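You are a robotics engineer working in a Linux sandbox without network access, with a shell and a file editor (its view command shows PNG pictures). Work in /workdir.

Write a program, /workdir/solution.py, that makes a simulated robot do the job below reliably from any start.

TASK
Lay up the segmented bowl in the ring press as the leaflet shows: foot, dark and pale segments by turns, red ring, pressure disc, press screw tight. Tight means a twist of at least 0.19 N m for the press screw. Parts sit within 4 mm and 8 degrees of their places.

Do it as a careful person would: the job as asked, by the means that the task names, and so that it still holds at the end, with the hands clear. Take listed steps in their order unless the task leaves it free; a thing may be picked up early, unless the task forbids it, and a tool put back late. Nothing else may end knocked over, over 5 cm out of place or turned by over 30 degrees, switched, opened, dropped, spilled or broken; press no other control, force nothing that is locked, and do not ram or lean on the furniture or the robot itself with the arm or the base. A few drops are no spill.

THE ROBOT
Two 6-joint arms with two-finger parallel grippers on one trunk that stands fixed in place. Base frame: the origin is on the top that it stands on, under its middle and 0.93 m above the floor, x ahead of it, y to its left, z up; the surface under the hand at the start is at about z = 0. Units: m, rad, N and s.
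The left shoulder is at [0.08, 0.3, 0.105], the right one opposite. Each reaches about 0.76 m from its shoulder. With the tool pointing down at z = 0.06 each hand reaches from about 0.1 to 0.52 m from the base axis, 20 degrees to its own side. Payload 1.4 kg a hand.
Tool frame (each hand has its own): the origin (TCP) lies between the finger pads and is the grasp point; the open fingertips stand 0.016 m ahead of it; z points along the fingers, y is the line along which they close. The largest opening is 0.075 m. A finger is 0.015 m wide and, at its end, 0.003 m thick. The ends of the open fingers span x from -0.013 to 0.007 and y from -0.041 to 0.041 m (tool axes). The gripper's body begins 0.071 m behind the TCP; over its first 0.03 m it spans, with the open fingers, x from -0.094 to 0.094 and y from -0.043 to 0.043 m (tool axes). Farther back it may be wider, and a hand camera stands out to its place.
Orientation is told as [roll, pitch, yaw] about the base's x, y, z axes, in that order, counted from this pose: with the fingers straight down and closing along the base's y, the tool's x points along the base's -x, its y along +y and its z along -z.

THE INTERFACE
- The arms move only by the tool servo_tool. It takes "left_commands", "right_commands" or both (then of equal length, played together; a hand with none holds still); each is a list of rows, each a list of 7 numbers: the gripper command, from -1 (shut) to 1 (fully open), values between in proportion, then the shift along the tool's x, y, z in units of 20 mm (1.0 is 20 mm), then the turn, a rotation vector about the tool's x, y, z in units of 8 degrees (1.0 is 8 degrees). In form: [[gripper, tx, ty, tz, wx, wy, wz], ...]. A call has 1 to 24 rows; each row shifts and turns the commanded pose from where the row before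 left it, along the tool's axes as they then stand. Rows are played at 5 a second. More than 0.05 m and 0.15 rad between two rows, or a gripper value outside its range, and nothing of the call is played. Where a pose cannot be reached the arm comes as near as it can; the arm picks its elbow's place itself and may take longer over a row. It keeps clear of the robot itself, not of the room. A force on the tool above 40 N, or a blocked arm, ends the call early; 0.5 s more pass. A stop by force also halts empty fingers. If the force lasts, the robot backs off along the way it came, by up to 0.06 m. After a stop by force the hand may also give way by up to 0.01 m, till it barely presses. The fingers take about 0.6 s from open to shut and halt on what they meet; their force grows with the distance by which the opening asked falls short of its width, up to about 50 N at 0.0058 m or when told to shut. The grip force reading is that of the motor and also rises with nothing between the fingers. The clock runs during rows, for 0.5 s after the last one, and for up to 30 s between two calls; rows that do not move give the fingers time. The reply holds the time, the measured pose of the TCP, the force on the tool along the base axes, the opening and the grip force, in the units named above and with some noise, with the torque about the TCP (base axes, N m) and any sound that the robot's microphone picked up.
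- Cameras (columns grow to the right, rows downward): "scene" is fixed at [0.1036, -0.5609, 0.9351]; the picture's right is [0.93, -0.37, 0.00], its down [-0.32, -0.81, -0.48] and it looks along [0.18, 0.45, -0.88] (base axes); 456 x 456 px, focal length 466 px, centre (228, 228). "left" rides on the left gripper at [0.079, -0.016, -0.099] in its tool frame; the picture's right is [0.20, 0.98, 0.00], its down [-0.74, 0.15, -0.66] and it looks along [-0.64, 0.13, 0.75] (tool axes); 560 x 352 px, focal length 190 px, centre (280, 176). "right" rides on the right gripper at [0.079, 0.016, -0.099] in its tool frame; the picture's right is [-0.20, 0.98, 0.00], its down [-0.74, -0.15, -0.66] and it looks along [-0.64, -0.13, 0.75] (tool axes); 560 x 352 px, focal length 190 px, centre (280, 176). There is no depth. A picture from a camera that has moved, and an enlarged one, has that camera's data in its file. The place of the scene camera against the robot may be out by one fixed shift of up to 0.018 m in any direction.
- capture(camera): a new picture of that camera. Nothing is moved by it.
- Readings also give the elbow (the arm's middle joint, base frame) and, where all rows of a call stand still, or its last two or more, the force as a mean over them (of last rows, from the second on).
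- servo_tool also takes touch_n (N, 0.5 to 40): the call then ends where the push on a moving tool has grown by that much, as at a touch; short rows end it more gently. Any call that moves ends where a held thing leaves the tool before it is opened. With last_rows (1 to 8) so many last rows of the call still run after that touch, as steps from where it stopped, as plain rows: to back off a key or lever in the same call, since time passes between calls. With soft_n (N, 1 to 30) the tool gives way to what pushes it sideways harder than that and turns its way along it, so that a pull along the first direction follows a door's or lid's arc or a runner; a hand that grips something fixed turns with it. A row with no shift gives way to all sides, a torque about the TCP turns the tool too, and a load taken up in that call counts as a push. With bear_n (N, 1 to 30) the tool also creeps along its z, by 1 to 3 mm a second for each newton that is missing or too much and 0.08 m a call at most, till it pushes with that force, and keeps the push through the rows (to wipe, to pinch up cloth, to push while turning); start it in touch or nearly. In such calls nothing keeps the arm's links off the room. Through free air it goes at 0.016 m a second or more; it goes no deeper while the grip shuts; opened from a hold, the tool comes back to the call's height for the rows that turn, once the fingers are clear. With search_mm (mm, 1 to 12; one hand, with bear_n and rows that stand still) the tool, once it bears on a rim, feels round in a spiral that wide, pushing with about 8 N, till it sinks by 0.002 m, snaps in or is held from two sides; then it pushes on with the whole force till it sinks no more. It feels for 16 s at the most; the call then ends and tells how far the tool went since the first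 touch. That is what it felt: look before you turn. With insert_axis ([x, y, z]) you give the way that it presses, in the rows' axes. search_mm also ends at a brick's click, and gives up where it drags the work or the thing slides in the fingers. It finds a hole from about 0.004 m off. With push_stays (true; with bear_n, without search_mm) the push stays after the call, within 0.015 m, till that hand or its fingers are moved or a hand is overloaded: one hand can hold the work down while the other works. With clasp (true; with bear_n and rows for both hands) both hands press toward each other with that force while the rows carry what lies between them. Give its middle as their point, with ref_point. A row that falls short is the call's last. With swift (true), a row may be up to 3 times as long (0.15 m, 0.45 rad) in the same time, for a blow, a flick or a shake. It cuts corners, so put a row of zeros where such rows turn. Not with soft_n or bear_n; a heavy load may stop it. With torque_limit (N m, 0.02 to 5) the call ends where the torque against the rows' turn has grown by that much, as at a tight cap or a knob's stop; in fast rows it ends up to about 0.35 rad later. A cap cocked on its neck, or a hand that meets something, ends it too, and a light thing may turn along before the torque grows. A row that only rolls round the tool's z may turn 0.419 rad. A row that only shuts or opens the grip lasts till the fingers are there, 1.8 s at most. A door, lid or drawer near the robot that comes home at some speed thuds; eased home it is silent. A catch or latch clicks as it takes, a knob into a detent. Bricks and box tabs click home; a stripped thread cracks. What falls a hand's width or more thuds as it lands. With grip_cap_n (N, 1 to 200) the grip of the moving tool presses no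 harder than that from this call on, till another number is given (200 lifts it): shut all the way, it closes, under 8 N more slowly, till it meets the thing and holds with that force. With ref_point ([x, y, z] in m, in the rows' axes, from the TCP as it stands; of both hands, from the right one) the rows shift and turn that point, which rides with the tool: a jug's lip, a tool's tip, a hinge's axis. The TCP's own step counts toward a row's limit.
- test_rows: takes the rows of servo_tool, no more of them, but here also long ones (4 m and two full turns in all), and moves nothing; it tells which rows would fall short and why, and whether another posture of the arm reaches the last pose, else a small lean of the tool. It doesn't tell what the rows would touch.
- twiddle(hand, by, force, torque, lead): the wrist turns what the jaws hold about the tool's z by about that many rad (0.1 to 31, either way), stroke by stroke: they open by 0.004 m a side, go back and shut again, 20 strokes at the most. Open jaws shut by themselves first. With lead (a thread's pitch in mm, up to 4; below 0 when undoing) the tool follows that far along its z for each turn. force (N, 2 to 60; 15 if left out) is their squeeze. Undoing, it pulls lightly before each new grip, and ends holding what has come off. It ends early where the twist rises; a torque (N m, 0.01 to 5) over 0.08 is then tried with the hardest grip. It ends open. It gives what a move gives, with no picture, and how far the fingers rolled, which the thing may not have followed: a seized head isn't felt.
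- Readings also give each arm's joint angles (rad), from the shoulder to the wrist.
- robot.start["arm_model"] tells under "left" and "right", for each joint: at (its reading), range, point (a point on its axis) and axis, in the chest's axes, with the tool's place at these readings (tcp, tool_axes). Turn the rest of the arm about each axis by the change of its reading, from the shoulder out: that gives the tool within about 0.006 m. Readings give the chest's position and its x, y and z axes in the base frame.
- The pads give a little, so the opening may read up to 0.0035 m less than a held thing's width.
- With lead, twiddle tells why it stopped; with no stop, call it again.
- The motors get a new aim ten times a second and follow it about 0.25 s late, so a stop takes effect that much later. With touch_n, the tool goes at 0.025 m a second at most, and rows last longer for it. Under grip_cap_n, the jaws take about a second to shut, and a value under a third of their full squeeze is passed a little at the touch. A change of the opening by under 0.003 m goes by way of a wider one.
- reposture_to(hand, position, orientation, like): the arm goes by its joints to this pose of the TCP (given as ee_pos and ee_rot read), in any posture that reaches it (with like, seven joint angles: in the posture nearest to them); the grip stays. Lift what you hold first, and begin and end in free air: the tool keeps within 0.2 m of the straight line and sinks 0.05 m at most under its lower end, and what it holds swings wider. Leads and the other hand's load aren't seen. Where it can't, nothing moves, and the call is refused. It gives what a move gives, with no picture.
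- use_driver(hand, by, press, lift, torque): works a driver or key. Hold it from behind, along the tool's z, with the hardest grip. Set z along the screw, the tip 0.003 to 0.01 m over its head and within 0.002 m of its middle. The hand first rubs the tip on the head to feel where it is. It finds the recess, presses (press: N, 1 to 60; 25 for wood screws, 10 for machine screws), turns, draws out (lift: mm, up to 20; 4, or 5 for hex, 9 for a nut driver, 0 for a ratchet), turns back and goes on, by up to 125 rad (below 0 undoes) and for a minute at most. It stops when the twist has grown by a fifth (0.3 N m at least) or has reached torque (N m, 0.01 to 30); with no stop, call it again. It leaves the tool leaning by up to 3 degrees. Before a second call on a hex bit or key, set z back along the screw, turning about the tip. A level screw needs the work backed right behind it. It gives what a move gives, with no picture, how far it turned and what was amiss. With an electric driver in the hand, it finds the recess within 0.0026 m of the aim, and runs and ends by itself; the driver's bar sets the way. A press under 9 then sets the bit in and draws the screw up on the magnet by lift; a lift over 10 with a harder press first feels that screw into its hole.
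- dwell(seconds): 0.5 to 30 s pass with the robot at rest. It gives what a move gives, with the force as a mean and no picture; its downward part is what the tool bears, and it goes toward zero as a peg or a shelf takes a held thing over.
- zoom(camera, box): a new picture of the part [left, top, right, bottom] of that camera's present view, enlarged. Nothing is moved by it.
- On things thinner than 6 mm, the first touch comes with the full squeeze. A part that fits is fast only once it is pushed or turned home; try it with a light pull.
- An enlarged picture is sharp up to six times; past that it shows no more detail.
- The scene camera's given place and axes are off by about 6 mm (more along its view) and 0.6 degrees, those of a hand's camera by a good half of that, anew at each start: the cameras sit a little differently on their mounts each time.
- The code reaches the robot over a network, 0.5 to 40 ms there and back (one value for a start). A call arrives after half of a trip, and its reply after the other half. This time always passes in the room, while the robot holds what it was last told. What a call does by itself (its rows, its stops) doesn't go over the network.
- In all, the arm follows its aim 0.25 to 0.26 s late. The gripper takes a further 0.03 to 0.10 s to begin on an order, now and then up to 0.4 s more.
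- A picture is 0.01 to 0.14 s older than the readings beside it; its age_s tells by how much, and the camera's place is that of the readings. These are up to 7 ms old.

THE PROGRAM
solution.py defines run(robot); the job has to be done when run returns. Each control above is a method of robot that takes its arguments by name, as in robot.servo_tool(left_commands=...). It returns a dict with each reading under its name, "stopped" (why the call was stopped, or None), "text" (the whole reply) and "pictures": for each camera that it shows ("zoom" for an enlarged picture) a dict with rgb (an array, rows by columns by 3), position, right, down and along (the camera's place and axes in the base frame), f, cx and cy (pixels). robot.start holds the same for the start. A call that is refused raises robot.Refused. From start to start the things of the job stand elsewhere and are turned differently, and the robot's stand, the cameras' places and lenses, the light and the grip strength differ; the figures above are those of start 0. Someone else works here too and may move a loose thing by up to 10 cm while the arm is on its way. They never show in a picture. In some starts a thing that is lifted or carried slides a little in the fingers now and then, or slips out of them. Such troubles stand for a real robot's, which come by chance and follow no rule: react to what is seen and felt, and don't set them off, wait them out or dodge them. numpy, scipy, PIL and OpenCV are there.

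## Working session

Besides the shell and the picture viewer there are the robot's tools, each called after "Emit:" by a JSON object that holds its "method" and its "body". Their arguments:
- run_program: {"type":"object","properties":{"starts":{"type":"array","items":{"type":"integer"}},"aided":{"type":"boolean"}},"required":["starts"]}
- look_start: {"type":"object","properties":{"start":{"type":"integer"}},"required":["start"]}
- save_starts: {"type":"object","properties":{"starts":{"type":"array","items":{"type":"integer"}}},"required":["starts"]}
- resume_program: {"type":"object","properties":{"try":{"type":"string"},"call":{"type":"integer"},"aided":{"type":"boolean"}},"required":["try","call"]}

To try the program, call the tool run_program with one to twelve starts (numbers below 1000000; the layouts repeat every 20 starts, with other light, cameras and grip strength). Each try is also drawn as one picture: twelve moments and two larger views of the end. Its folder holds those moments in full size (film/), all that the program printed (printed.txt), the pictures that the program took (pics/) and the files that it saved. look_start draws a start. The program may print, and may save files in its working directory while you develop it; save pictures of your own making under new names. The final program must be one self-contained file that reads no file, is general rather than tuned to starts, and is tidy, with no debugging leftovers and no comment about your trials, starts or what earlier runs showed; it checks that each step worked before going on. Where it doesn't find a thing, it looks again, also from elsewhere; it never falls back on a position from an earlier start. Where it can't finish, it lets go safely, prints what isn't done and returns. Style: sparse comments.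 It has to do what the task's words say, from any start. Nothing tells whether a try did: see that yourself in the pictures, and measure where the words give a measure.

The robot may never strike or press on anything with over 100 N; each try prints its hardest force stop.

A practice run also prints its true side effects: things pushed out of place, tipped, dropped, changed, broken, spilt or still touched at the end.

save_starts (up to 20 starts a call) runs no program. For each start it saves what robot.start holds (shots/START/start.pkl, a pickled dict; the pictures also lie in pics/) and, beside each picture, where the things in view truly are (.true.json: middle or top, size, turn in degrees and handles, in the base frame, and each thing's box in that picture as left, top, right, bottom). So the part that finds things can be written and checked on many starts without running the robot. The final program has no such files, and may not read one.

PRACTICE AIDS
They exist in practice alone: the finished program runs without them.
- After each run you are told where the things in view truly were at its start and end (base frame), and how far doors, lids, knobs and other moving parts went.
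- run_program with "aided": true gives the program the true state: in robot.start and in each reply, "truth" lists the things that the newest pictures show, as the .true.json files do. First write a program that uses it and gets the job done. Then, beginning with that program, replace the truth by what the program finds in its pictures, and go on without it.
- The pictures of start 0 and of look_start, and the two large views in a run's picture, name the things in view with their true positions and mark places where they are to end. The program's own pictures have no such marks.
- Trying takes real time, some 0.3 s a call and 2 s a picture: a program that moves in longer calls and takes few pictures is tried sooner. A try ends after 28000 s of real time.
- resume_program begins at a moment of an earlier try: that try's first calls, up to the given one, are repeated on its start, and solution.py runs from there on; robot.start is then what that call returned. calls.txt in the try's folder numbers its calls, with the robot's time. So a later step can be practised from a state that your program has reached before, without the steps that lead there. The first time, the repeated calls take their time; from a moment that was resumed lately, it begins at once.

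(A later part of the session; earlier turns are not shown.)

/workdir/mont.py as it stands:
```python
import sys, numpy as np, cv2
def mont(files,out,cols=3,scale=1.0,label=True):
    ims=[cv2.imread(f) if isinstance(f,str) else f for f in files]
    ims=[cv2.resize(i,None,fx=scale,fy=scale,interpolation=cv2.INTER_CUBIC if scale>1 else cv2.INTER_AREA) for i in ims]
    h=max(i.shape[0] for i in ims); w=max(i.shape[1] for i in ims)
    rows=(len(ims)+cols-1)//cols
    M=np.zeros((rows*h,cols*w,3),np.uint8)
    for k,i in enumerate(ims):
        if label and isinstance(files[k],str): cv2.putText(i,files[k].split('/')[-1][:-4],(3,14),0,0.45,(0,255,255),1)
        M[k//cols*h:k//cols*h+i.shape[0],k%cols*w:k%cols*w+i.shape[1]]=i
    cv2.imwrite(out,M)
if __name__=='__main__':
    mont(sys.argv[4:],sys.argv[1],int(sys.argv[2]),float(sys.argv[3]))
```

```bash
cd /workdir; cat src/e_scene.py src/f_plan.py
```

```text
# ---------------------------------------------------------------- what is known of the table

WORK_AREA = np.array([(0.08, -0.75), (0.60, 0.65)])
RAYS = ngon(math.cos(math.pi / 24), 24)
FLIP = turn(y=math.pi)


class Part:
    def __init__(self, kind, T):
        self.kind, self.T = kind, T
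        self.goal = None
        self.score = 0.0
        self.seen = None
        self.failures = 0

    @property
    def item(self):
        return self.kind.shape, self.T

    def take(self, fit, view):
        upside_down = self.kind.two_sided and fit.T[2, 2] < 0
        self.T, self.score, self.seen = fit.T @ FLIP if upside_down else fit.T, fit.score, view


def apart(A, B):
    return norm(A[:3, 3] - B[:3, 3])


def match_outline(view, kind, centres, lengths, cut, ground):
    """Poses of a kind whose outline fits rays cast from candidate centres in a blob, best first."""
    middle = centres.mean(axis=0)
    places = np.array([view.on_plane(middle, ground + z) for z in kind.heights])
    corners = np.einsum("hij,kj->hki", kind.rotations, kind.body.corners) + places[:, None]
    support = ((view.project(corners) - middle) @ RAYS.T).max(axis=1)
    reach = (support[:, None] / np.maximum(RAYS @ RAYS.T, 1e-3)).min(axis=2)
    millimetre = 1e-3 * view.f / norm(places[0] - view.camera[:3, 3])
    miss = ((lengths[:, None] - reach[None]) / (1.5 * millimetre + 0.7)).astype(np.float32)
    cost = np.where(miss > 0, np.minimum(miss ** 2, 2.5), np.minimum(miss ** 2, 9) * ~cut[:, None]).mean(axis=2)
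    best = cost.argmin(axis=0)
    cost = cost.min(axis=0) + 0.15 * (kind.tilts > 0.1)
    found = []
    for h in np.argsort(cost)[:40]:
        R = kind.rotations[h]
        if cost[h] < 2.0 and all(np.trace(R.T @ T[:3, :3]) < 1 + 2 * math.cos(22 * DEG) for _, T in found):
            found.append((cost[h], pose(view.on_plane(centres[best[h]], ground + kind.heights[h]), R)))
    return found


class Scene:
    def __init__(self):
        self.press = None
        self.parts = []
        xs, ys = (np.arange(low, high, 0.01) for low, high in WORK_AREA.T)
        self.cells = np.stack(np.meshgrid(xs, ys, [MAT_TOP], indexing="ij"), axis=-1)[:, :, 0]
        self.mat = np.zeros(self.cells.shape[:2], bool)

    def items(self, near=None, but=()):
        found = [part.item for part in self.parts if part not in but]
        if self.press is not None:
            found.append((PRESS, self.press))
        return [(shape, T) for shape, T in found if near is None or apart(T, near) < 0.2]

    def of_kind(self, kind):
        return [part for part in self.parts if part.kind is kind]

    def in_work_area(self, point):
        inside = ((point[:2] > WORK_AREA[0]) & (point[:2] < WORK_AREA[1])).all()
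        return inside and (self.press is None or abs(point[1] - self.press[1, 3]) < 0.58)

    def fence_guesses(self, view):
        """Poses of the press that the blue of its fence suggests."""
        points = view.on_plane(np.argwhere(view.mask("fence"))[:, ::-1], PRESS_TOP + 0.004)
        points = points[((points[:, :2] > WORK_AREA[0]) & (points[:, :2] < WORK_AREA[1])).all(axis=1), :2]
        if len(points) < 60:
            return []
        points = points[::max(1, len(points) // 400)]
        centres = (points[::4, None] + 0.067 * RAYS).reshape(-1, 2)
        off = abs(np.linalg.norm(centres[:, None] - points, axis=2) - 0.067)
        centre = centres[np.exp(-(off / 0.007) ** 2).sum(axis=1).argmax()]
        return [pose((*centre, PRESS_TOP), rot(UP * yaw * DEG)) for yaw in (0, 11, -11, 22)]

    def sight_press(self, arm, view):
        """Finds the press in the picture, and from it the camera's true pose."""
        others = [part.item for part in self.parts]
        fits = []
        if len(arm.sightings) >= 3:
            fits.append(Fit(view, PRESS, self.press, spread(2, 1), others))
        if not fits or fits[0].cover < 0.6:
            for guess in self.fence_guesses(view):
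                rough = Fit(view, PRESS, guess, spread(5, 3), others, reaches=(18, 9, 4))
                fits.append(Fit(view, PRESS, rough.T, spread(8, 5), others, reaches=(7, 4, 3)))
        fit = max(fits, key=lambda fit: fit.score * (fit.count > 100), default=None)
        note("press", view.number, fit and (fit.score, fit.cover, fit.count))  # dev
        if fit is None or fit.count <= 100 or fit.cover < 0.5:
            return False
        if self.press is None:
            self.press = pose((*fit.T[:2, 3], PRESS_TOP), rot(UP * wrap(yaw_of(fit.T), 45 * DEG)))
        twist = yaw_of(inv(self.press) @ fit.T)
        back = turn(z=wrap(twist, 45 * DEG) - twist)
        found, axes = fit.T @ back, np.kron(np.eye(2), back[:3, :3])
        if len(arm.sightings) >= 6 and (apart(found, self.press) > 0.008 or abs(wrap(twist, 45 * DEG)) > 3 * DEG):
            if fit.cover < 0.7:
                return False
            self.move_press(pose((*found[:2, 3], PRESS_TOP), rot(UP * yaw_of(found))))
        note("press off", millis(inv(self.press) @ found))  # dev
        before = view.camera
        arm.calibrate(self.press, inv(before) @ found, axes.T @ fit.covariance @ axes)
        view.camera = arm.tool @ arm.mount
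        view.hand = [(shape, arm.tool) for shape, _ in view.hand]
        if arm.held:
            arm.held.T = view.camera @ inv(before) @ arm.held.T
        return True

    def move_press(self, T):
        note("PRESS MOVED", millis(inv(self.press) @ T))  # dev
        for part in self.parts:
            if part.goal is not None:
                part.T = T @ inv(self.press) @ part.T
        self.press = T

    def showing(self, view, part):
        """The share of a part that the picture should show, and how much of that has the part's colour."""
        corners = part.kind.body.corners
        points = apply(part.T, 0.75 * corners + 0.25 * corners.mean(axis=0))
        local = apply(inv(view.camera), points)
        pixels = view.pixels(local)
        clear = view.inside(pixels, 6) & (local[:, 2] > 0.03)
        if clear.any():
            top = apply(part.T, corners)[:, 2].max()
            eye = view.camera[:3, 3]
            rise = np.clip((top - points[:, 2]) / np.maximum(eye[2] - points[:, 2], 0.01), 0, 0.5)
            above = points + rise[:, None] * (eye - points)
            clear &= ~hidden_by(view, above, self.items(part.T, [part]))
        columns, rows = pixels[clear].round().astype(int).T
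        return clear.mean(), view.mask(part.kind.shape.material)[rows, columns].mean() if clear.any() else 0.0

    def observe(self, view, held=None):
        """Updates the loose parts that the picture shows, drops those that are gone and adds new ones."""
        doubtful = {}
        for part in [part for part in self.parts if part is not held and part.goal is None]:
            shown, coloured = self.showing(view, part)
            if shown < 0.7 or view.f / apart(part.T, view.camera) < 450:
                continue
            fit = Fit(view, part.kind.shape, part.T, spread(3, 3), self.items(part.T, [part]))
            if self.convincing(view, part.kind, fit):
                part.take(fit, view)
            if part.seen is not view or fit.score < 0.62:
                doubtful[part] = fit.score if part.seen is view else 0.0
                if part.seen is not view and coloured < 0.35:
                    note("gone", view.number, part.kind.name, millis(part.T))  # dev
                    self.parts.remove(part)
        for material in ("red", "walnut", "foot", "hub", "maple", "black"):
            self.detect(view, material, doubtful)
        self.map_mat(view)
        record(view, self)  # dev

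    def convincing(self, view, kind, fit):
        if fit.score < 0.42 or fit.cover < 0.62 or not self.in_work_area(fit.T[:3, 3]):
            return False
        inner = view.outline([(kind.body, fit.T)], -1) & ~view.outline(view.hand)
        low = apply(fit.T, kind.shape.corners)[:, 2].min()
        high = 0.105 if self.press is not None and apart(fit.T, self.press) < 0.16 else 0.045
        return inner.any() and view.mask(kind.shape.material)[inner].mean() > 0.6 and -0.02 < low < high

    def detect(self, view, material, doubtful):
        known = [part.item for part in self.parts if part not in doubtful]
        if material != "hub":
            known += [part.item for part in doubtful if part.kind is DISC]
        covered = view.outline(view.hand + known, 2)
        contours, _ = cv2.findContours((view.mask(material) & ~covered).astype(np.uint8), cv2.RETR_EXTERNAL,
                                       cv2.CHAIN_APPROX_NONE)
        blobs = cv2.drawContours(np.zeros(covered.shape, np.uint8), contours, -1, 1, -1) * ~covered
        depth = cv2.distanceTransform(np.pad(blobs, 1), cv2.DIST_L2, 5)[1:-1, 1:-1]
        rows, columns = np.nonzero(depth > 3)
        ground = view.on_plane(np.c_[columns, rows], 0.03)
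        size = depth[rows, columns] * np.linalg.norm(ground - view.camera[:3, 3], axis=1) / view.f
        left = (size > 0.009) & ((ground[:, :2] > WORK_AREA[0]) & (ground[:, :2] < WORK_AREA[1])).all(axis=1)
        for _ in range(16):
            if not left.any():
                break
            peak = np.argmax(size * left)
            seed, radius = np.array([columns[peak], rows[peak]]), depth[rows[peak], columns[peak]]
            left &= np.hypot(columns - seed[0], rows - seed[1]) > 1.2 * radius
            found = self.identify(view, material, np.where(covered, 2, blobs), seed, radius, doubtful)
            if found:
                kind, fit = found
                taken = view.outline([(kind.shape, fit.T)], 2)
                covered |= taken
                left &= ~taken[rows, columns]
                self.admit(view, kind, fit, doubtful)

    def identify(self, view, material, blobs, seed, radius, doubtful):
        """The kind and pose that best explain the blob round a seed pixel."""
        grid = np.linspace(-0.6, 0.6, 7) * radius
        centres = seed + box(grid, grid)
        steps = np.linspace(0, 4 * radius, 64)
        spots = np.round(centres[:, None, None] + RAYS[None, :, None] * steps[:, None]).astype(int) + 1
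        state = np.pad(blobs, 1, constant_values=2)[np.clip(spots[..., 1], 0, view.size[1] + 1),
                                                    np.clip(spots[..., 0], 0, view.size[0] + 1)]
        state[..., -1] = 0
        ends = (state != 1).argmax(axis=2)
        cut = np.take_along_axis(state, ends[..., None], 2)[..., 0] == 2
        if cut.mean() > 0.45:
            return None
        grounds = [0.0]
        if self.press is not None and norm(view.on_plane(seed, 0.07)[:2] - self.press[:2, 3]) < 0.11:
            grounds += [PRESS_TOP - MAT_TOP + layer * COURSE for layer in range(3)]
        best, best_score = None, 0.0
        for kind in KINDS:
            if kind.shape.material != material:
                continue
            guesses = [guess for ground in grounds for guess in
                       match_outline(view, kind, centres, steps[ends] - steps[1] / 2, cut, ground)]
            for cost, T in sorted(guesses, key=lambda guess: guess[0])[:14 if kind is SCREW else 6]:
                fit = Fit(view, kind.shape, T, spread(4, 3 if kind in (DISC, BLOCK) else 6),
                          self.items(T, list(doubtful)))
                score = fit.score - 0.04 * (8 * DEG < tilt_of(fit.T) < 70 * DEG)
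                if score > best_score and self.convincing(view, kind, fit):
                    best, best_score = (kind, fit), score
                if best_score > 0.78:
                    return best
        return best

    def admit(self, view, kind, fit, doubtful):
        """Takes a find in, unless a better one of the same spot stands against it."""
        rivals = [part for part in self.parts if apart(part.T, fit.T) < 0.022 and part.goal is None]
        if any(doubtful.get(part, 1.0) > fit.score for part in rivals):
            return
        part = next((part for part in rivals if part.kind is kind), None) or Part(kind, fit.T)
        note("found", view.number, kind.name, millis(fit.T), fit.score, len(rivals))  # dev
        if kind.count == 1:
            rivals += [other for other in self.of_kind(kind) if other.goal is None and other.score < fit.score - 0.1]
        self.parts = [other for other in self.parts if other not in rivals] + [part]
        doubtful.pop(part, None)
        part.take(fit, view)

    def map_mat(self, view):
        local = apply(inv(view.camera), self.cells)
        pixels = view.pixels(local)
        seen = view.inside(pixels) & (local[..., 2] > 0.05)
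        self.mat |= seen & (view.likeness(view.sample(pixels), "mat") > 0.5)
# ---------------------------------------------------------------- planning

def clearance(shape, T, items):
    """Least distance of a shape from the (shape, pose) pairs, up to FAR."""
    least = FAR
    for other, U in items:
        between = inv(U) @ T
        corners = apply(between, shape.corners)
        if (corners.min(0) < other.corners.max(0) + least).all() and (corners.max(0) > other.corners.min(0) - least).all():
            least = min(least, other.distance(apply(between, shape.skin)),
                        shape.distance(apply(inv(between), other.skin)))
    return least


def lowest(shape, T):
    return apply(T, shape.corners)[:, 2].min()


class Move:
    """Who takes which part how, and where it goes (None: to its goal)."""

    def __init__(self, cost, arm, part, grip, stop=None):
        self.cost, self.arm, self.part, self.grip, self.stop = cost, arm, part, grip, stop


class Planner:
    def __init__(self, scene, arms):
        self.scene, self.arms = scene, arms

    def obstacles(self, but=()):
        fixed = [(shape, np.eye(4)) for shape in STANDS]
        if self.scene.press is not None:
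            fixed += [(shape, self.scene.press) for shape in KEEP_OUT]
        return self.scene.items(but=but) + fixed

    def reach_cost(self, arm, tool, rise=0.03):
        """How awkward a tool pose is for an arm that also has to rise from it; None if out of reach."""
        margin = min(arm.margin(tool), arm.margin(shift(z=rise / 2) @ tool))
        if margin < 2.5 * DEG or arm.sign * tool[1, 3] < -0.16 or arm.margin(shift(z=rise) @ tool) < -4 * DEG:
            return None
        return (6 * DEG / margin) ** 1.5 + (norm(tool[:2, 3] - arm.chain.base[:2]) / 0.5) ** 6

    def room_cost(self, tool, T, part, gap):
        """How tight it is for the hand at a part that rests at T; None if too tight."""
        hand = hand_bulk(round(gap * 1000))
        others = self.obstacles([part])
        room = min(lowest(hand, tool) - lowest(part.kind.shape, T), clearance(hand, tool, others))
        if room > 0.0005:
            room = min(room, clearance(hand, shift(z=0.02) @ tool, others))
        return None if room < 0.0005 else 0.004 / (room + 0.001)

    def opening(self, part, T, grip):
        """The widest useful opening for taking a part at T, and what it costs; None if the hand has no room."""
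        for extra, penalty in ((0.013, 0), (0.009, 0.5), (0.006, 1.5)):
            gap = min(OPEN, grip.width + extra)
            cost = self.room_cost(T @ grip.G, T, part, gap)
            if cost is not None and (cost < 1.2 or extra < 0.01):
                return gap, cost + penalty
        return None

    def pick_cost(self, arm, part, T, grip):
        cost = self.reach_cost(arm, T @ grip.G)
        found = None if cost is None else self.opening(part, T, grip)
        return found and cost + found[1] + grip.cost

    def best_goal(self, arm, part, goals, G, width):
        """The cheapest of the goal poses for a part held by G, with its cost; None if there is none."""
        costs = [(self.reach_cost(arm, T @ G, part.kind.rise), i) for i, T in enumerate(goals)]
        for cost, i in sorted(pair for pair in costs if pair[0] is not None)[:4]:
            if self.room_cost(goals[i] @ G, goals[i], part, width + 0.005) is not None:
                return goals[i], cost
        return None

    def stops(self, part, near):
        """Free, flat places on the mat where a part can be set down, nearest first."""
        kind = part.kind
        radius = np.linalg.norm(kind.shape.corners[:, :2], axis=1).max()
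        cells = int(radius / 0.01) + 1
        flat = cv2.blur(self.scene.mat.astype(np.float32), (2 * cells + 1,) * 2, borderType=cv2.BORDER_CONSTANT)
        closed = cv2.morphologyEx(self.scene.mat.astype(np.uint8), cv2.MORPH_CLOSE, np.ones((5, 5)))
        level = cv2.erode(closed, np.ones((2 * cells + 1,) * 2), borderValue=0) * (flat > 0.5)
        spots = self.scene.cells[::2, ::2][level[::2, ::2] > 0]
        spots = spots[np.argsort(np.linalg.norm(spots[:, :2] - near[:2], axis=1))]
        others, pillar = self.obstacles([part]), Shape().solid(slab(ngon(radius, 8), 0, 0.04))
        free = list(itertools.islice((spot for spot in spots if clearance(pillar, pose(spot), others) > 0.006), 45))
        return [pose(spot + UP * kind.rest[2, 3], rot(UP * yaw * DEG) @ kind.rest[:3, :3])
                for spot in free for yaw in range(0, 360, 30)]

    def plan(self, parts, goals):
        """The next move that brings one of the parts to one of the goals, or nearer to it."""
        kind = parts[0].kind
        finishes = {}
        for arm, grip in itertools.product(self.arms, kind.grips):
            found = self.best_goal(arm, parts[0], goals, grip.G, grip.width) if grip.final else None
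            if found:
                finishes[arm, grip] = found[1] + grip.cost
        starts = []
        for part, arm, grip in itertools.product(parts, self.arms, kind.grips):
            cost = self.pick_cost(arm, part, part.T, grip)
            if cost:
                starts.append(Move(cost + 3 * part.failures, arm, part, grip))
        direct = [Move(move.cost + finishes[move.arm, move.grip], move.arm, move.part, move.grip)
                  for move in starts if (move.arm, move.grip) in finishes]
        best = min(direct, key=lambda move: move.cost, default=None)
        if (best is None or best.cost > 5.5) and starts:
            indirect = self.by_way_of_stop(starts, finishes, goals[0])
            if indirect and (best is None or indirect.cost + 2 < best.cost):
                best = indirect
        return best

    def by_way_of_stop(self, starts, finishes, goal):
        """A move to a place on the mat from which the goal can be reached, or at least a nearer one."""
        starts = sorted(starts, key=lambda move: move.cost)[:40]
        part = starts[0].part
        stops = self.stops(part, np.array([0.25, 0.6 * goal[1, 3]]))
        onward = []
        for T in stops:
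            costs = [(self.reach_cost(arm, T @ grip.G), cost, i) for i, ((arm, grip), cost) in enumerate(finishes.items())]
            costs = [(reach + cost, i) for reach, cost, i in costs if reach is not None]
            onward += [(cost, T, list(finishes)[i]) for cost, i in sorted(costs)[:2]]
        onward.sort(key=lambda option: option[0])
        options = []
        for cost, T, finish in onward[:250]:
            for move in starts:
                reach = self.reach_cost(move.arm, T @ move.grip.G)
                if reach is not None:
                    options.append((cost + move.cost + reach, T, move, finish))
        options.sort(key=lambda option: option[0])
        best = None
        for cost, T, move, (arm, grip) in options[:150]:
            if best and cost + 0.6 > best.cost:
                break
            leave = self.room_cost(T @ move.grip.G, T, move.part, move.grip.width + 0.01)
            take = leave and self.opening(move.part, T, grip)
            if take and (best is None or cost + leave + take[1] < best.cost):
                best = Move(cost + leave + take[1], move.arm, move.part, move.grip, T)
        for move in starts if best is None else ():
            T = self.any_stop(move.arm, move.part, move.grip.G, move.grip.width, stops)
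            if T is not None and apart(T, move.part.T) > 0.03:
                return Move(move.cost + 20, move.arm, move.part, move.grip, T)
        return best

    def any_stop(self, arm, part, G, width, stops):
        costs = [(self.reach_cost(arm, T @ G), i) for i, T in enumerate(stops)]
        for _, i in sorted((cost + i / 100, i) for cost, i in costs if cost is not None)[:60]:
            if self.room_cost(stops[i] @ G, stops[i], part, width + 0.01) is not None:
                return stops[i]
        return None

    def route(self, arm, goal):
        """Joint positions by way of which the arm gets to `goal` high enough over everything."""
        others = self.obstacles([arm.held])
        others += [(hand_bulk(75), other.tool) for other in self.arms if other is not arm]
        moving = [(hand_bulk(round(max(arm.gap, arm.opening) * 1000)), np.eye(4))]
        if arm.held:
            moving.append((arm.held.kind.shape, arm.hold))

        def room(q):
            tool = arm.forward(q)
            return min(min(clearance(shape, tool @ T, others), lowest(shape, tool @ T) - MAT_TOP) for shape, T in moving)

        def raised(q, height):
            T = arm.forward(q)
            up = max(0.0, height - T[2, 3]) / norm(T[:2, 3] - arm.chain.base[:2])
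            return q - (0, min(up, 35 * DEG), 0, 0, 0, 0)

        ends = np.array([room(arm.q), room(goal)])
        best = None
        for height in (0, 0.11, 0.14, 0.17, 0.21, 0.25, 0.3):
            corners = [arm.q, raised(arm.q, height), raised(goal, height), goal]
            path = np.vstack([np.linspace(a, b, 1 + math.ceil(abs(b - a).max() / (6 * DEG) + apart(
                arm.forward(a), arm.forward(b)) / 0.03), endpoint=False) for a, b in zip(corners, corners[1:])])
            worst = FAR
            for q in path:
                gone = np.array([abs(q - end).max() for end in (arm.q, goal)])
                worst = min(worst, room(q) - min(0.018, *(ends - 0.002 + 0.02 * gone)))
                if best and worst < best[0]:
                    break
            if best is None or worst > best[0]:
                best = worst, corners[1:]
            if worst >= 0:
                break
        note("route", height, best[0], ends)  # dev
        return best[1]
```

```bash
cd /workdir; cat src/g_job.py src/y_dev.py src/z_main.py
```

```text
# ---------------------------------------------------------------- the job

class Place:
    """Where a part belongs, in the press's frame."""

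    def __init__(self, name, kind, T):
        self.name, self.kind, self.T = name, kind, T
        self.part = None


def ring_place(number, kind, apothem, bottom, phase):
    T = turn(z=(number * 45 + phase - 90) * DEG) @ shift(0, apothem, bottom + COURSE / 2)
    return Place(f"{kind.name} segment at {number * 45 + phase} degrees", kind, T)


def lay_up():
    order = (4, 5, 6, 7, 0, 1, 2, 3)
    places = [Place("foot", FOOT, shift(z=FOOT_THICK / 2))]
    places += [ring_place(i, MAPLE if i % 2 else WALNUT, 0.0455, 0, 0) for i in order]
    places += [ring_place(i, RED, 0.058, COURSE, 22.5) for i in order]
    places.append(Place("pressure disc", DISC, shift(z=2 * COURSE + PLATE + HUB / 2)))
    return places


class Job:
    def __init__(self, robot):
        self.robot = robot
        self.arms = [Arm(robot, "left"), Arm(robot, "right")]
        self.scene = Scene()
        self.planner = Planner(self.scene, self.arms)
        self.places = lay_up()
        self.outlooks = [(arm, q) for arm in self.arms for q in self.high_postures(arm)]

    # ------------------------------------------------------------ getting about

    @staticmethod
    def posture(arm, swing, reach, height, roll):
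        way = rot(UP * swing)
        T = pose((*(arm.chain.base + way[:, 0] * reach)[:2], height), way @ rot(UP * roll) @ TOOL_DOWN)
        T, lean = arm.eased(T, 5 * DEG)
        return arm.inverse(T) if lean < 35 * DEG else None

    def high_postures(self, arm):
        grid = itertools.product(range(-80, 51, 16), (0.2, 0.28, 0.36), (-105, -55, 0, 55, 105))
        postures = [self.posture(arm, arm.sign * swing * DEG, reach, 0.18, roll * DEG) for swing, reach, roll in grid]
        return [q for q in postures if q is not None and lowest(hand_bulk(75), arm.forward(q)) > 0.15]

    def park(self, arm):
        q = self.posture(arm, arm.sign * 18 * DEG, 0.2, 0.19, 0)
        if abs(arm.q - q).max() > 12 * DEG:
            arm.swing(self.planner.route(arm, q))

    def travel(self, arm, q):
        for other in self.arms:
            if other is not arm:
                self.park(other)
        arm.local = np.eye(4)
        arm.swing(self.planner.route(arm, q))

    def travel_over(self, arm, T, height):
        arm.local = np.eye(4)
        over, lean = arm.eased(shift(z=height) @ T)
        if lean > 1:
            raise Trouble("out of reach")
        self.travel(arm, arm.inverse(over))

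    def rise(self, arm, height, step=0.01):
        arm.line(arm.eased(shift(z=height) @ arm.tool, 0.5 * DEG)[0], step)

    # ------------------------------------------------------------ looking

    def in_sight(self, arm, q, points):
        """How well the camera would see each of the points from a posture, from 0 to 1."""
        tool = arm.forward(q)
        camera = tool @ arm.mount
        local = apply(inv(camera), points)
        far = np.linalg.norm(local, axis=1)
        seen = (abs(local[:, 0]) < 1.25 * local[:, 2]) & (abs(local[:, 1]) < 0.75 * local[:, 2])
        seen &= camera[2, 3] - points[:, 2] > 0.5 * far
        seen[seen] = ~hand_shape(75).hides(arm.mount[:3, 3], apply(inv(tool), points[seen]), 0.008)
        return seen * np.clip((0.55 - far) / 0.25, 0, 1)

    def usable_outlooks(self):
        fixed = self.planner.obstacles(self.scene.parts)
        return [(arm, q) for arm, q in self.outlooks if clearance(hand_bulk(75), arm.forward(q), fixed) > 0.015]

    def explore(self, points, wish, tries):
        """Goes from outlook to outlook, each time to where most of the wished-for points show."""
        outlooks = self.usable_outlooks()
        sight = np.array([self.in_sight(arm, q, points) for arm, q in outlooks])
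        for _ in range(tries):
            effort = np.array([1 + 0.25 * abs(q - arm.q).max() for arm, q in outlooks])
            best = np.argmax(sight @ wish / effort)
            wish = wish * (1 - 0.9 * sight[best])
            sight[best] = 0
            arm, q = outlooks[best]
            self.travel(arm, q)
            yield arm

    def find_press(self):
        points = box((0.3, 0.4), np.arange(-0.3, 0.31, 0.05), (PRESS_TOP,))
        for arm in self.explore(points, np.exp(-(points[:, 1] / 0.2) ** 2), 12):
            view = arm.look()
            arm.find_fingers(view)
            if self.scene.sight_press(arm, view):
                return
        raise Trouble("the press is not to be found")

    def calibrate(self, arm):
        """Looks at the press from postures that differ as much as they can."""
        rim = apply(self.scene.press, slab(ngon(0.07, 8), 0, 0.01))
        postures = [q for other, q in self.usable_outlooks() if other is arm]
        sight = np.array([self.in_sight(arm, q, rim).mean() for q in postures])
        for _ in range(9):
            if len(arm.sightings) >= 5 and len(arm.mounts) >= 3:
                return
            new = [min((norm((q - old) * (2, 2, 2, 2, 2, 0.6)) for old, *_ in arm.sightings), default=1) for q in postures]
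            best = np.argmax(sight * np.minimum(new, 1.5))
            sight[best] = 0
            self.travel(arm, postures[best])
            arm.find_fingers(arm.look())
            self.scene.sight_press(arm, arm.look(apply(self.scene.press, PRESS.corners), 2.5))
        if len(arm.sightings) < 3:
            raise Trouble(f"the {arm.side} hand cannot make out the press")

    def settle_frame(self):
        """Puts the press where the two arms, taken together, saw it."""
        named = np.array([arm.chain.base for arm in self.arms])
        found = np.array([apply(arm.stand, arm.chain.base) for arm in self.arms])
        named_across, found_across = named[0] - named[1], found[0] - found[1]
        change = turn(z=math.atan2(named_across[1], named_across[0]) - math.atan2(found_across[1], found_across[0]))
        change[:2, 3] = (named.mean(axis=0) - apply(change, found.mean(axis=0)))[:2]
        self.scene.press = change @ self.scene.press
        for arm in self.arms:
            arm.sightings = [(q, self.scene.press, seen, weight) for q, _, seen, weight in arm.sightings]
            for _ in range(3):
                arm.set_error(arm.error + arm.error_step())

    def missing(self):
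        return [kind for kind in KINDS if len(self.scene.of_kind(kind)) < kind.count]

    def survey(self, done, near=None):
        """Looks the table over until `done()`; later rounds look closer."""
        cells = self.scene.cells[::3, ::3].reshape(-1, 3)
        cells = cells[(abs(cells[:, 1] - self.scene.press[1, 3]) < 0.52) & (cells[:, 0] > 0.12) & (cells[:, 0] < 0.57)]
        wish = np.ones(len(cells)) if near is None else 0.03 + np.exp(-np.linalg.norm(cells - near, axis=1) / 0.08)
        for count, arm in enumerate(self.explore(cells, wish, 22)):
            self.scene.observe(arm.look())
            for x, y in itertools.product((-0.6, 0.6), (-0.4, 0.4)) if count >= 8 else ():
                self.scene.observe(arm.look(apply(arm.tool @ arm.mount, box((x - 0.8, x + 0.8), (y - 0.5, y + 0.5), (1,)))))
            if done():
                return

    def look_at_hold(self, arm, press=False):
        """Measures how the held part sits in the fingers, and where the press is."""
        part = arm.held
        part.T = arm.tool @ arm.hold
        points = apply(part.T, part.kind.shape.corners)
        view = arm.look(np.vstack([points, apply(self.scene.press, PRESS.corners)]) if press else points)
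        part.T = arm.tool @ arm.hold
        view.hand = [(hand_shape(round(arm.width * 1000)), arm.tool)]
        others = self.scene.items(part.T, [part])
        axes = arm.hold[:3, :3].T
        fit = Fit(view, part.kind.shape, part.T, spread((2, 1, 2), (1.5, 3, 1.5), axes), others, reaches=(9, 4, 3))
        if fit.score < 0.55:
            for pitch in (0, -15, 15, -30, 30):
                guess = arm.tool @ shift(z=0.008) @ turn(y=pitch * DEG) @ shift(z=-0.008) @ arm.hold
                other = Fit(view, part.kind.shape, guess, spread((5, 1, 5), (2, 8, 2), axes), others, reaches=(24, 9, 4, 3))
                fit = other if other.score > fit.score + 0.03 else fit
        note("hold", view.number, fit.score, fit.cover, millis(inv(part.T) @ fit.T), "gap", arm.gap)  # dev
        if fit.cover > 0.5:
            part.T, part.seen, part.score = fit.T, view, fit.score
            arm.hold = inv(arm.tool) @ part.T
        sighted = not press or self.scene.sight_press(arm, view)
        record(view, self.scene)  # dev
        if fit.cover <= 0.5 or not sighted:
            raise Trouble("the held part or the press cannot be made out")
        return view

    # ------------------------------------------------------------ taking and setting down

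    def pick(self, move):
        arm, part, grip = move.arm, move.part, move.grip
        scene = self.scene
        for _ in range(4):
            found = self.planner.pick_cost(arm, part, part.T, grip) and self.planner.opening(part, part.T, grip)
            if not found:
                raise Trouble("the part lies otherwise than thought")
            arm.opening, before = found[0], part.T
            self.travel_over(arm, part.T @ grip.G, 0.045)
            view = arm.look()
            scene.observe(view)
            if part not in scene.parts or part.seen is not view:
                part.failures += 1
                raise Trouble("the part is not where it was")
            if apart(before, part.T) < 0.012 and norm(rotvec(inv(before) @ part.T)) < 12 * DEG:
                break
        up = part.T[:3, 2] if tilt_of(part.T) < 50 * DEG else UP
        for height in (0.018, 0):
            found = self.planner.opening(part, part.T, grip)
            if not found:
                raise Trouble("no room for the fingers")
            arm.opening = found[0]
            target = pose(up * height) @ part.T @ grip.G
            if arm.line(arm.eased(target, 0.5 * DEG)[0], 0.01 if height else 0.006):
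                raise Trouble("the hand met something")
            view = arm.look(apply(part.T, part.kind.shape.corners * 1.3))
            fit = Fit(view, part.kind.shape, part.T, spread(2, 2), scene.items(part.T, [part]), reaches=(14, 5, 3))
            note("near", view.number, fit.score, fit.cover, millis(inv(part.T) @ fit.T))  # dev
            if fit.cover < 0.55:
                part.failures += 1
                raise Trouble("the part is not where it was")
            part.T = fit.T
            record(view, scene)  # dev
        arm.settle(part.T @ grip.G, 0.0012, 2)
        note("grasp off", millis(inv(part.T @ grip.G) @ arm.tool))  # dev
        arm.grip(0)
        arm.held, arm.hold, arm.width, part.goal = part, inv(grip.G), grip.width, None
        if not grip.width - 0.005 < arm.gap < grip.width + 0.003:
            part.failures += 1
            self.release(arm, found[0])
            raise Trouble("the grip is not as wide as the part")
        self.rise(arm, 0.03)
        self.check_grip(arm)
        self.look_at_hold(arm)
        note("in hand", millis(grip.G @ arm.hold))  # dev

    def check_grip(self, arm):
        if arm.gap < arm.width - 0.006:
            raise Trouble("the part has slipped out")

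    def carry(self, arm, T, step=0.008, **options):
        """Moves the held part in a straight line to T."""
        stopped = arm.line(arm.eased(T @ inv(arm.hold), 0.5 * DEG)[0], step, **options)
        self.check_grip(arm)
        arm.held.T = arm.tool @ arm.hold
        return stopped

    def release(self, arm, opening):
        part, arm.held = arm.held, None
        part.T = arm.tool @ arm.hold
        arm.aim = arm.q + np.clip(arm.aim - arm.q, -FRICTION, FRICTION)
        arm.grip(opening)
        self.rise(arm, 0.03, 0.006)

    def set_down(self, arm, T):
        """Sets the held part down on the mat."""
        part = arm.held
        self.travel_over(arm, T @ inv(arm.hold), 0.04)
        self.check_grip(arm)
        self.look_at_hold(arm)
        self.scene.observe(arm.look(), part)
        if clearance(part.kind.shape, T, self.scene.items(T, [part])) < 0.002:
            raise Trouble("the place is not free")
        self.carry(arm, shift(z=0.005) @ T)
        self.carry(arm, shift(z=-0.002) @ T, 0.003, free=False)
        note("set down", millis(inv(T) @ part.T))  # dev
        self.release(arm, arm.width + 0.01)
        self.scene.observe(arm.look())

    # ------------------------------------------------------------ laying up

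    def goals(self, place):
        T = self.scene.press @ place.T
        return [T @ turn(z=angle) for angle in np.arange(0, 2 * math.pi - 1e-6, place.kind.period)]

    def steer(self, arm, goal, offset, within, rounds=2):
        """Brings the held part to an offset from its goal (in the goal's frame), by sight. Returns its miss."""
        target = goal @ pose(offset)
        for attempt in range(rounds + 1):
            self.look_at_hold(arm, True)
            miss = twist_of(inv(target) @ arm.held.T)
            note("steer", offset, millis(inv(target) @ arm.held.T))  # dev
            if attempt == rounds or (abs(miss[:3]) < within).all() and norm(miss[3:]) < 1.5 * DEG:
                return miss
            for _ in range(3):
                self.carry(arm, target, 0.004)
                if (abs(apply(inv(target), arm.held.T[:3, 3])) < within).all():
                    break

    def lay(self, arm, place):
        part, kind = arm.held, place.kind
        found = self.planner.best_goal(arm, part, self.goals(place), inv(arm.hold), arm.width)
        if not found:
            raise Trouble("the part cannot be laid as it is held")
        goal = found[0]
        out = {WALNUT: 0.0055, MAPLE: 0.0055, RED: 0.008}.get(kind, 0.0)
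        self.travel_over(arm, goal @ shift(y=out) @ inv(arm.hold), 0.045)
        self.check_grip(arm)
        self.look_at_hold(arm, True)
        if out:
            self.carry(arm, goal @ shift(0, out, 0.030))
            self.steer(arm, goal, (0, out, 0.030), (0.001, 0.0015, 0.003), 1)
            self.carry(arm, goal @ shift(0, out, 0.0095), 0.005)
            self.steer(arm, goal, (0, out, 0.0095), (0.001, 0.002, 0.0015), 1)
            final = 0.0 if kind is RED else 0.0004
            self.carry(arm, goal @ shift(0, final, 0.0095), 0.003)
            self.steer(arm, goal, (0, final, 0.0095), (0.0008, 0.0006, 0.002), 1)
        else:
            final = 0.0
            self.carry(arm, goal @ shift(z=0.008))
            self.steer(arm, goal, (0, 0, 0.008), (0.0005, 0.0005, 0.002))
        self.carry(arm, goal @ shift(0, final, -0.0015), 0.003, free=False)
        self.look_at_hold(arm, True)
        note("seat", millis(inv(goal) @ part.T), arm.reply[arm.side + "_ft_force"])  # dev
        if (inv(goal) @ part.T)[2, 3] > 0.0025 and kind is FOOT:
            axis = arm.tool[:3, :3].T @ -UP
            arm.play([arm.aim] * 3, bear_n=5, search_mm=3, insert_axis=axis.tolist())
            note(arm.reply["text"])  # dev
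            arm.aim = arm.q.copy()
            self.look_at_hold(arm, True)
            note("seat", millis(inv(goal) @ part.T), arm.reply[arm.side + "_ft_force"])  # dev
        self.release(arm, arm.width + 0.007)
        part.goal, place.part = place, part
        self.inspect(arm)

    def inspect(self, arm):
        """Measures the parts that have been laid."""
        view = arm.look(apply(self.scene.press, PRESS.corners))
        self.scene.sight_press(arm, view)
        for place in self.places:
            part = place.part
            if part is None:
                continue
            fit = Fit(view, part.kind.shape, part.T, spread((1.5, 1.5, 1), (1, 1, 2)), self.scene.items(but=[part]), reaches=(7, 4, 3))
            if fit.count > 30 and fit.cover > 0.6:
                part.take(fit, view)
                goal = min(self.goals(place), key=lambda T: norm(rotvec(inv(T) @ part.T)))
                note("   laid", place.name, fit.score, fit.count, millis(inv(goal) @ part.T))  # dev
        record(view, self.scene)  # dev

    def recover(self):
        """Gets the hands free and empty after something went wrong."""
        for arm in self.arms:
            if arm.held and arm.gap < arm.width - 0.006:
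                self.scene.parts.remove(arm.held)
                arm.held = None
            if arm.held:
                self.rise(arm, 0.04)
                stops = self.planner.stops(arm.held, arm.tool[:3, 3])
                T = self.planner.any_stop(arm, arm.held, inv(arm.hold), arm.width, stops)
                self.set_down(arm, T)

    def fill(self, place):
        for _ in range(12):
            try:
                self.recover()
                loose = [part for part in self.scene.of_kind(place.kind) if part.goal is None]
                if not loose:
                    self.survey(lambda: any(part.goal is None for part in self.scene.of_kind(place.kind)))
                    continue
                move = self.planner.plan(loose, self.goals(place))
                if move is None:
                    note("no move")  # dev
                    return False
                note("MOVE", self.robot.t, place.name, move.arm.side, millis(move.part.T), place.kind.grips.index(move.grip), move.cost, move.stop is not None and millis(move.stop))  # dev
                self.pick(move)
                if move.stop is None:
                    self.lay(move.arm, place)
                    return True
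                self.set_down(move.arm, move.stop)
            except Trouble as trouble:
                note("TROUBLE", trouble)  # dev
        return False

    def prepare(self):
        for arm in self.arms:
            arm.opening = OPEN
            arm.swing([arm.q - (0, 16 * DEG, 0, 0, 0, 0)])
        self.find_press()
        for arm in self.arms:
            self.calibrate(arm)
        self.settle_frame()
        self.survey(lambda: not self.missing())
        note("press", millis(self.scene.press), "missing", [kind.name for kind in self.missing()], len(self.scene.parts))  # dev

    def work(self):
        for place in self.places:
            checkpoint(self)  # dev
            if place.part is None and not self.fill(place):
                break
        checkpoint(self)  # dev
        for arm in self.arms:
            self.park(arm)
import os, pickle, time
_NOTES = None
_RECORDS = []
def millis(T):
    t = twist_of(T)
    return "[" + " ".join("%.1f" % v for v in np.r_[t[:3] * 1000, t[3:] / DEG]) + "]"
def _fmt(a):
    if isinstance(a, (float, np.floating)): return "%.3g" % a
    if isinstance(a, (tuple, list, np.ndarray)): return "(" + " ".join(_fmt(x) for x in a) + ")"
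    return str(a)
def note(*a):
    if _NOTES is not None:
        _NOTES.write(" ".join(_fmt(x) for x in a) + "\n"); _NOTES.flush()
def record(view, scene):
    r = dict(gap=round(abs(view.hand[0][0].hulls[0][0][1]) * 2000), n=getattr(view, "number", 0), camera=view.camera, cast=view.cast, press=scene.press, hand=view.hand and view.hand[0][1],
             parts=[(p.kind.name, p.T, p.seen is view, p.score) for p in scene.parts])
    if _NOTES is not None and _NOTES is not sys.stdout:
        with open("records.pkl", "ab") as f: pickle.dump(r, f)
import sys
class Counting:
    def __init__(self, robot):
        self._r, self.count, self.start, self.Refused, self.t = robot, 0, robot.start, robot.Refused, 0
    def __getattr__(self, name):
        f = getattr(self._r, name)
        def call(**k):
            r = f(**k); self.count += 1; self.t = r.get("t", self.t)
            with open("replies.pkl", "ab") as fh:
                pickle.dump((self.count, name, k, {a: b for a, b in r.items() if a != "pictures"}), fh)
            return r
        return call
RESUME = None
def start_notes(robot):
    global _NOTES
    _NOTES = open("notes.txt", "w")
    return Counting(robot)
class _Pick(pickle.Pickler):
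    def persistent_id(self, o):
        if isinstance(o, Kind): return ("kind", o.name)
        if isinstance(o, Counting): return ("robot", 0)
        if isinstance(o, View): return ("view", 0)
        if isinstance(o, type) and o.__name__ in ("Job", "Arm", "Scene", "Planner", "Place", "Part", "Chain"): return ("class", o.__name__)
def checkpoint(job):
    if _NOTES is None or _NOTES is sys.stdout: return
    n = sum(p.part is not None for p in job.places)
    note("CHECKPOINT", n, "call", job.robot.count, "t", job.robot.t, "cpu", time.process_time())
    with open("check%02d.pkl" % n, "wb") as f:
        _Pick(f).dump((job, job.robot.start))
def load_check(path, robot):
    class U(pickle.Unpickler):
        def persistent_load(self, i):
            if i[0] == "kind": return next(k for k in KINDS if k.name == i[1])
            if i[0] == "class": return globals()[i[1]]
            return robot if i[0] == "robot" else None
    job, start = U(open(path, "rb")).load()
    robot.start = start
    fresh = lay_up()
    for old, new in zip(job.places, fresh): old.T = new.T
    job.places += fresh[len(job.places):]
    return job
def restore(robot):
    return load_check(RESUME, robot) if RESUME else None
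def run(robot):
    robot = start_notes(robot)  # dev
    job = restore(robot)  # dev
    if job: return job.work()  # dev
    job = Job(robot)
    job.prepare()
    job.work()
```

```bash
cd /workdir; cat dv.py rv.py cmdv.py; echo ------; cat solution.py; ls runs/008_start0 runs/010_start0 | head -80; ls runs/008_start0/pics | wc -l; ls shots; ls shots/0
```

```text
import glob,pickle,time,json
from mont import mont
exec(open('/workdir/src/a_geom.py').read())
for _f in sorted(glob.glob('/workdir/src/[b-y]*.py')): exec(compile(open(_f).read(),_f,'exec'))
np.set_printoptions(precision=1,suppress=True,linewidth=230)
def load(r): return pickle.load(open(f'/workdir/runs/{r}/log.pkl','rb'))
def show(ims,cols=3,scale=1,out='/workdir/v/a.png'): mont([np.ascontiguousarray(i[...,::-1]) for i in ims],out,cols,scale)
def draw(view,items,k=2,others=(),im=None,col=(0,255,0),text=None):
    if im is None: im=cv2.resize(np.clip(view.rgb,0,255).astype(np.uint8),None,fx=k,fy=k,interpolation=cv2.INTER_CUBIC)
    for sh,T in items:
        e=Edges(view,sh,T,others,3)
        if not e.count: continue
        w,_=e.support(np.zeros(e.count),0.9)
        for p,ww in zip(e.pixels,w):
            cv2.circle(im,tuple(np.round(((p+0.5)*k-0.5)*16).astype(int)),14,col if ww>0.15 else (255,0,255),-1,cv2.LINE_AA,4)
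    if text: cv2.putText(im,text,(4,im.shape[0]-8),0,0.5,(255,255,0),1,cv2.LINE_AA)
    return im
def mmdeg(T): t=twist_of(T); return np.r_[t[:3]*1000,t[3:]/DEG]
from scipy.spatial import cKDTree
def bundle(make,p,obs,sig,iters=6,verbose=True):
    """obs: list of dict(view,T,root,T0,others). sig: prior sd per param (m)"""
    keys=[k for k in p if sig.get(k,0.003)>0]; p0=dict(p)
    for it in range(iters):
        sh=make(p); tree=cKDTree(sh.samples[:,:3]+1e-5*sh.samples[:,6:9])
        D=[]
        for k in keys:
            s2=make({**p,k:p[k]+1e-7}); D.append((s2.samples[:,:3]-sh.samples[:,:3])/1e-7)
        D=np.array(D)
        H=np.diag([1/sig.get(k,0.003)**2 for k in keys]); g=H@np.array([p0[k]-p[k] for k in keys]); sc=[]
        for o in obs:
            f=Fit(o['view'],sh,o.get('T0',o['T']),o['root'],o.get('others',()),reaches=(5,3),start=o['T']); o['T']=f.T; o['fit']=f; sc.append(f.score)
            if f.cover<0.4: continue
            e=Edges(o['view'],sh,f.T,o.get('others',()),5)
            idx=tree.query(e.points)[1]
            Jp=np.einsum('kni,ni->nk',D[:,idx],e.slope[:,:3])
            w,t=e.support(np.zeros(e.count),max(1.0,3-it*0.6)); w=w*2
            A=e.slope.T*w@e.slope+np.linalg.inv(o['root']@o['root'].T); B=e.slope.T*w@Jp
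            H+=Jp.T*w@Jp-B.T@np.linalg.solve(A,B); g+=Jp.T*w@t-B.T@np.linalg.solve(A,e.slope.T*w@t+np.linalg.inv(o['root']@o['root'].T)@twist_of(inv(f.T)@o.get('T0',f.T)))
        dp=np.linalg.solve(H,g); p={**p,**{k:p[k]+d for k,d in zip(keys,dp)}}
    sd=np.sqrt(np.diag(np.linalg.inv(H)))
    if verbose: print('score %.3f'%np.mean(sc),' '.join('%s=%.2f(%.2f)'%(k,p[k]*1e3,s*1e3) for k,s in zip(keys,sd)))
    return p
"""rv.py run n1 n2 ... : draw the recorded model on pictures"""
from dv import *
import sys,os
from PIL import Image
def stream(path):
    out=[]
    with open(path,'rb') as f:
        while True:
            try: out.append(pickle.load(f))
            except Exception: return out
def rundir(r):
    g=sorted(glob.glob('/workdir/runs/*%s'%r)); return g[-1]
_P={}
def picture(run,n):
    if run not in _P: _P[run]=dict(zip([c+1 for c,name,_,_ in stream(run+'/replies.pkl') if name in('capture','zoom')],sorted((f for f in glob.glob(run+'/pics/*.png') if int(os.path.basename(f).split('_')[0])>0),key=lambda f:int(os.path.basename(f).split('_')[0]))))
    f=_P[run][n]; j=json.load(open(f[:-3]+'json'))
    return dict(rgb=np.array(Image.open(f).convert('RGB')),**{k:j[k] for k in j if k!='rgb'})
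KN={k.name:k for k in KINDS}
def getview(run,n,R=None):
    R=R or stream(run+'/records.pkl'); rs=[r for r in R if r['n']==n]
    p=picture(run,n)
    if not rs: return View(p,camera_of(p),np.zeros(2,np.float32)),None
    r=rs[-1]; v=View(p,r['camera'],r['cast']); v.number=n
    v.hand=[(hand_shape(r.get('gap',33)),r['hand'])]
    return v,r
def overlay(run,n,R=None,k=2):
    v,r=getview(run,n,R); im=draw(v,[],k,text=str(n))
    if r is None: return im
    items=[(KN[a].shape,T) for a,T,_,_ in r['parts']]+([(PRESS,r['press'])] if r['press'] is not None else [])
    for it,seen in zip(items,[p[2] for p in r['parts']]+[None]):
        draw(v,[it],k,[o for o in items if o is not it],im,(0,255,0) if seen else (0,255,255) if seen is None else (255,255,0))
    return im
if __name__=='__main__':
    run=rundir(sys.argv[1]); R=stream(run+'/records.pkl'); ns=[int(a) for a in sys.argv[2:]]
    show([overlay(run,n,R) for n in ns],2 if len(ns)<=4 else 3,0.7 if len(ns)<=4 else 0.47)
from rv import *
run=rundir(sys.argv[1]); a,b=int(sys.argv[2]),int(sys.argv[3])
st=pickle.load(open('shots/0/start.pkl','rb'))
C={h:Chain(st['arm_model'][h],np.array(st['chest position'])) for h in ('left','right')}
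def rd(r,h): return pose(r[h+'_ee_pos'],Rotation.from_euler('xyz',r[h+'_ee_rot']).as_matrix()@TOOL_DOWN)
prev={}
for n,name,k,r in stream(run+'/replies.pkl'):
    if name!='servo_tool': continue
    h='left' if 'left_commands' in k else 'right'; T=rd(r,h)
    if h in prev and a<=n<=b:
        D=np.eye(4)
        for w in k[h+'_commands']: D=D@pose(np.array(w[1:4])*.02,rot(np.array(w[4:])*8*DEG))
        q0,q1,qw=C[h].inverse(prev[h]),C[h].inverse(T),C[h].inverse(prev[h]@D)
        print(n,h[0],'rows',len(k[h+'_commands']),'g%.0f'%((k[h+'_commands'][-1][0]+1)*37.5),'cmd',((prev[h]@D)[:3,3]-prev[h][:3,3])*1e3,'got',(T[:3,3]-prev[h][:3,3])*1e3,'dq',(qw-q0)/DEG,'short',(q1-qw)/DEG,'F',np.array(r[h+'_ft_force']).round(),r['stopped'] or '')
    prev[h]=T
------
import sys,pickle; sys.path.insert(0,'/workdir/src')
from a_geom import *
def run(robot):
    H=('left','right'); st=robot.start
    C={h:Chain(st['arm_model'][h],np.array(st['chest position'])) for h in H}
    def rd(r,h): return C[h].inverse(pose(r[h+'_ee_pos'],Rotation.from_euler('xyz',r[h+'_ee_rot']).as_matrix()@TOOL_DOWN))
    aim={h:rd(st,h) for h in H}; log=[]
    def play(tag,offs,base=None):
        k={}
        for h in H:
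            qs=[aim[h]]+[(q0[h] if base is None else base[h])+np.asarray(o)*DEG if np.ndim(o) else o for o in offs]
            P=[C[h].forward(q) for q in qs]; D=[inv(a)@b for a,b in zip(P,P[1:])]
            k[h+'_commands']=[[1.0,*map(float,d[:3,3]/.02),*map(float,rotvec(d)/(8*DEG))] for d in D]; aim[h]=qs[-1]
        r=robot.servo_tool(**k,**({'swift':True} if tag.startswith('dither') else {})); log.append((tag,np.array(offs[-1]),{h:(rd(r,h)-q0[h])/DEG for h in H}))
        pickle.dump(log,open('log.pkl','wb'))
    def wait(tag):
        r=robot.dwell(seconds=1.0); log.append((tag,log[-1][1],{h:(rd(r,h)-q0[h])/DEG for h in H}))
    q0={h:aim[h]+np.array([0,-6,-8,-10,0,0])*DEG for h in H}
    d=np.array([0,6,8,10,0,0.])
    play('go',[d*(1-s) for s in np.linspace(0,1,6)[1:]])
    v=np.array([1,1,-1,1,1,1.]); Z=np.zeros(6)
    for i in range(4): play('zero',[Z])
    wait('wait')
    cur=0
    for rep in range(2):
        for to in (3,0,-3,0):
            play('ramp',[v*x for x in np.linspace(cur,to,7)[1:]]); cur=to; wait('rampw')
    for sg in (1,-1):
        for i in range(16): cur+=0.12*sg; play('step',[v*cur])
    rng=np.random.default_rng(1); cur=v*cur
    for name,amps in (('plain',[0]),('slow',None),('dither',[1.0,-0.85,0.7,-0.55,0.4,-0.25,0.1,0]),('dither2',[1,1,-.8,-.8,.6,.6,-.45,-.45,.3,.3,-.15,-.15,0])):
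        for i in range(14):
            to=np.clip(rng.normal(size=6)*0.6,-0.9,0.9)*[1,1,1,1,1,1]
            play(name,[cur+(to-cur)*s for s in np.linspace(0,1,9)[1:]] if amps is None else [to+a*v*np.array([.4,.9,.9,.7,.55,.55]) for a in amps]); cur=to
    pickle.dump(log,open('log.pkl','wb'))
runs/008_start0:
calls.txt
check00.pkl
check01.pkl
check02.pkl
check03.pkl
check04.pkl
check05.pkl
check06.pkl
check07.pkl
check08.pkl
check09.pkl
check10.pkl
check11.pkl
check12.pkl
check13.pkl
check14.pkl
check15.pkl
check16.pkl
film.png
notes.txt
printed.txt
records.pkl
replies.pkl
solution.py

runs/010_start0:
calls.txt
film.png
log.pkl
printed.txt
solution.py
0
0
1
10
11
12
13
14
15
16
17
18
19
2
3
4
5
6
7
8
9
pics
start.pklls: cannot access 'runs/008_start0/pics': No such file or directory
```

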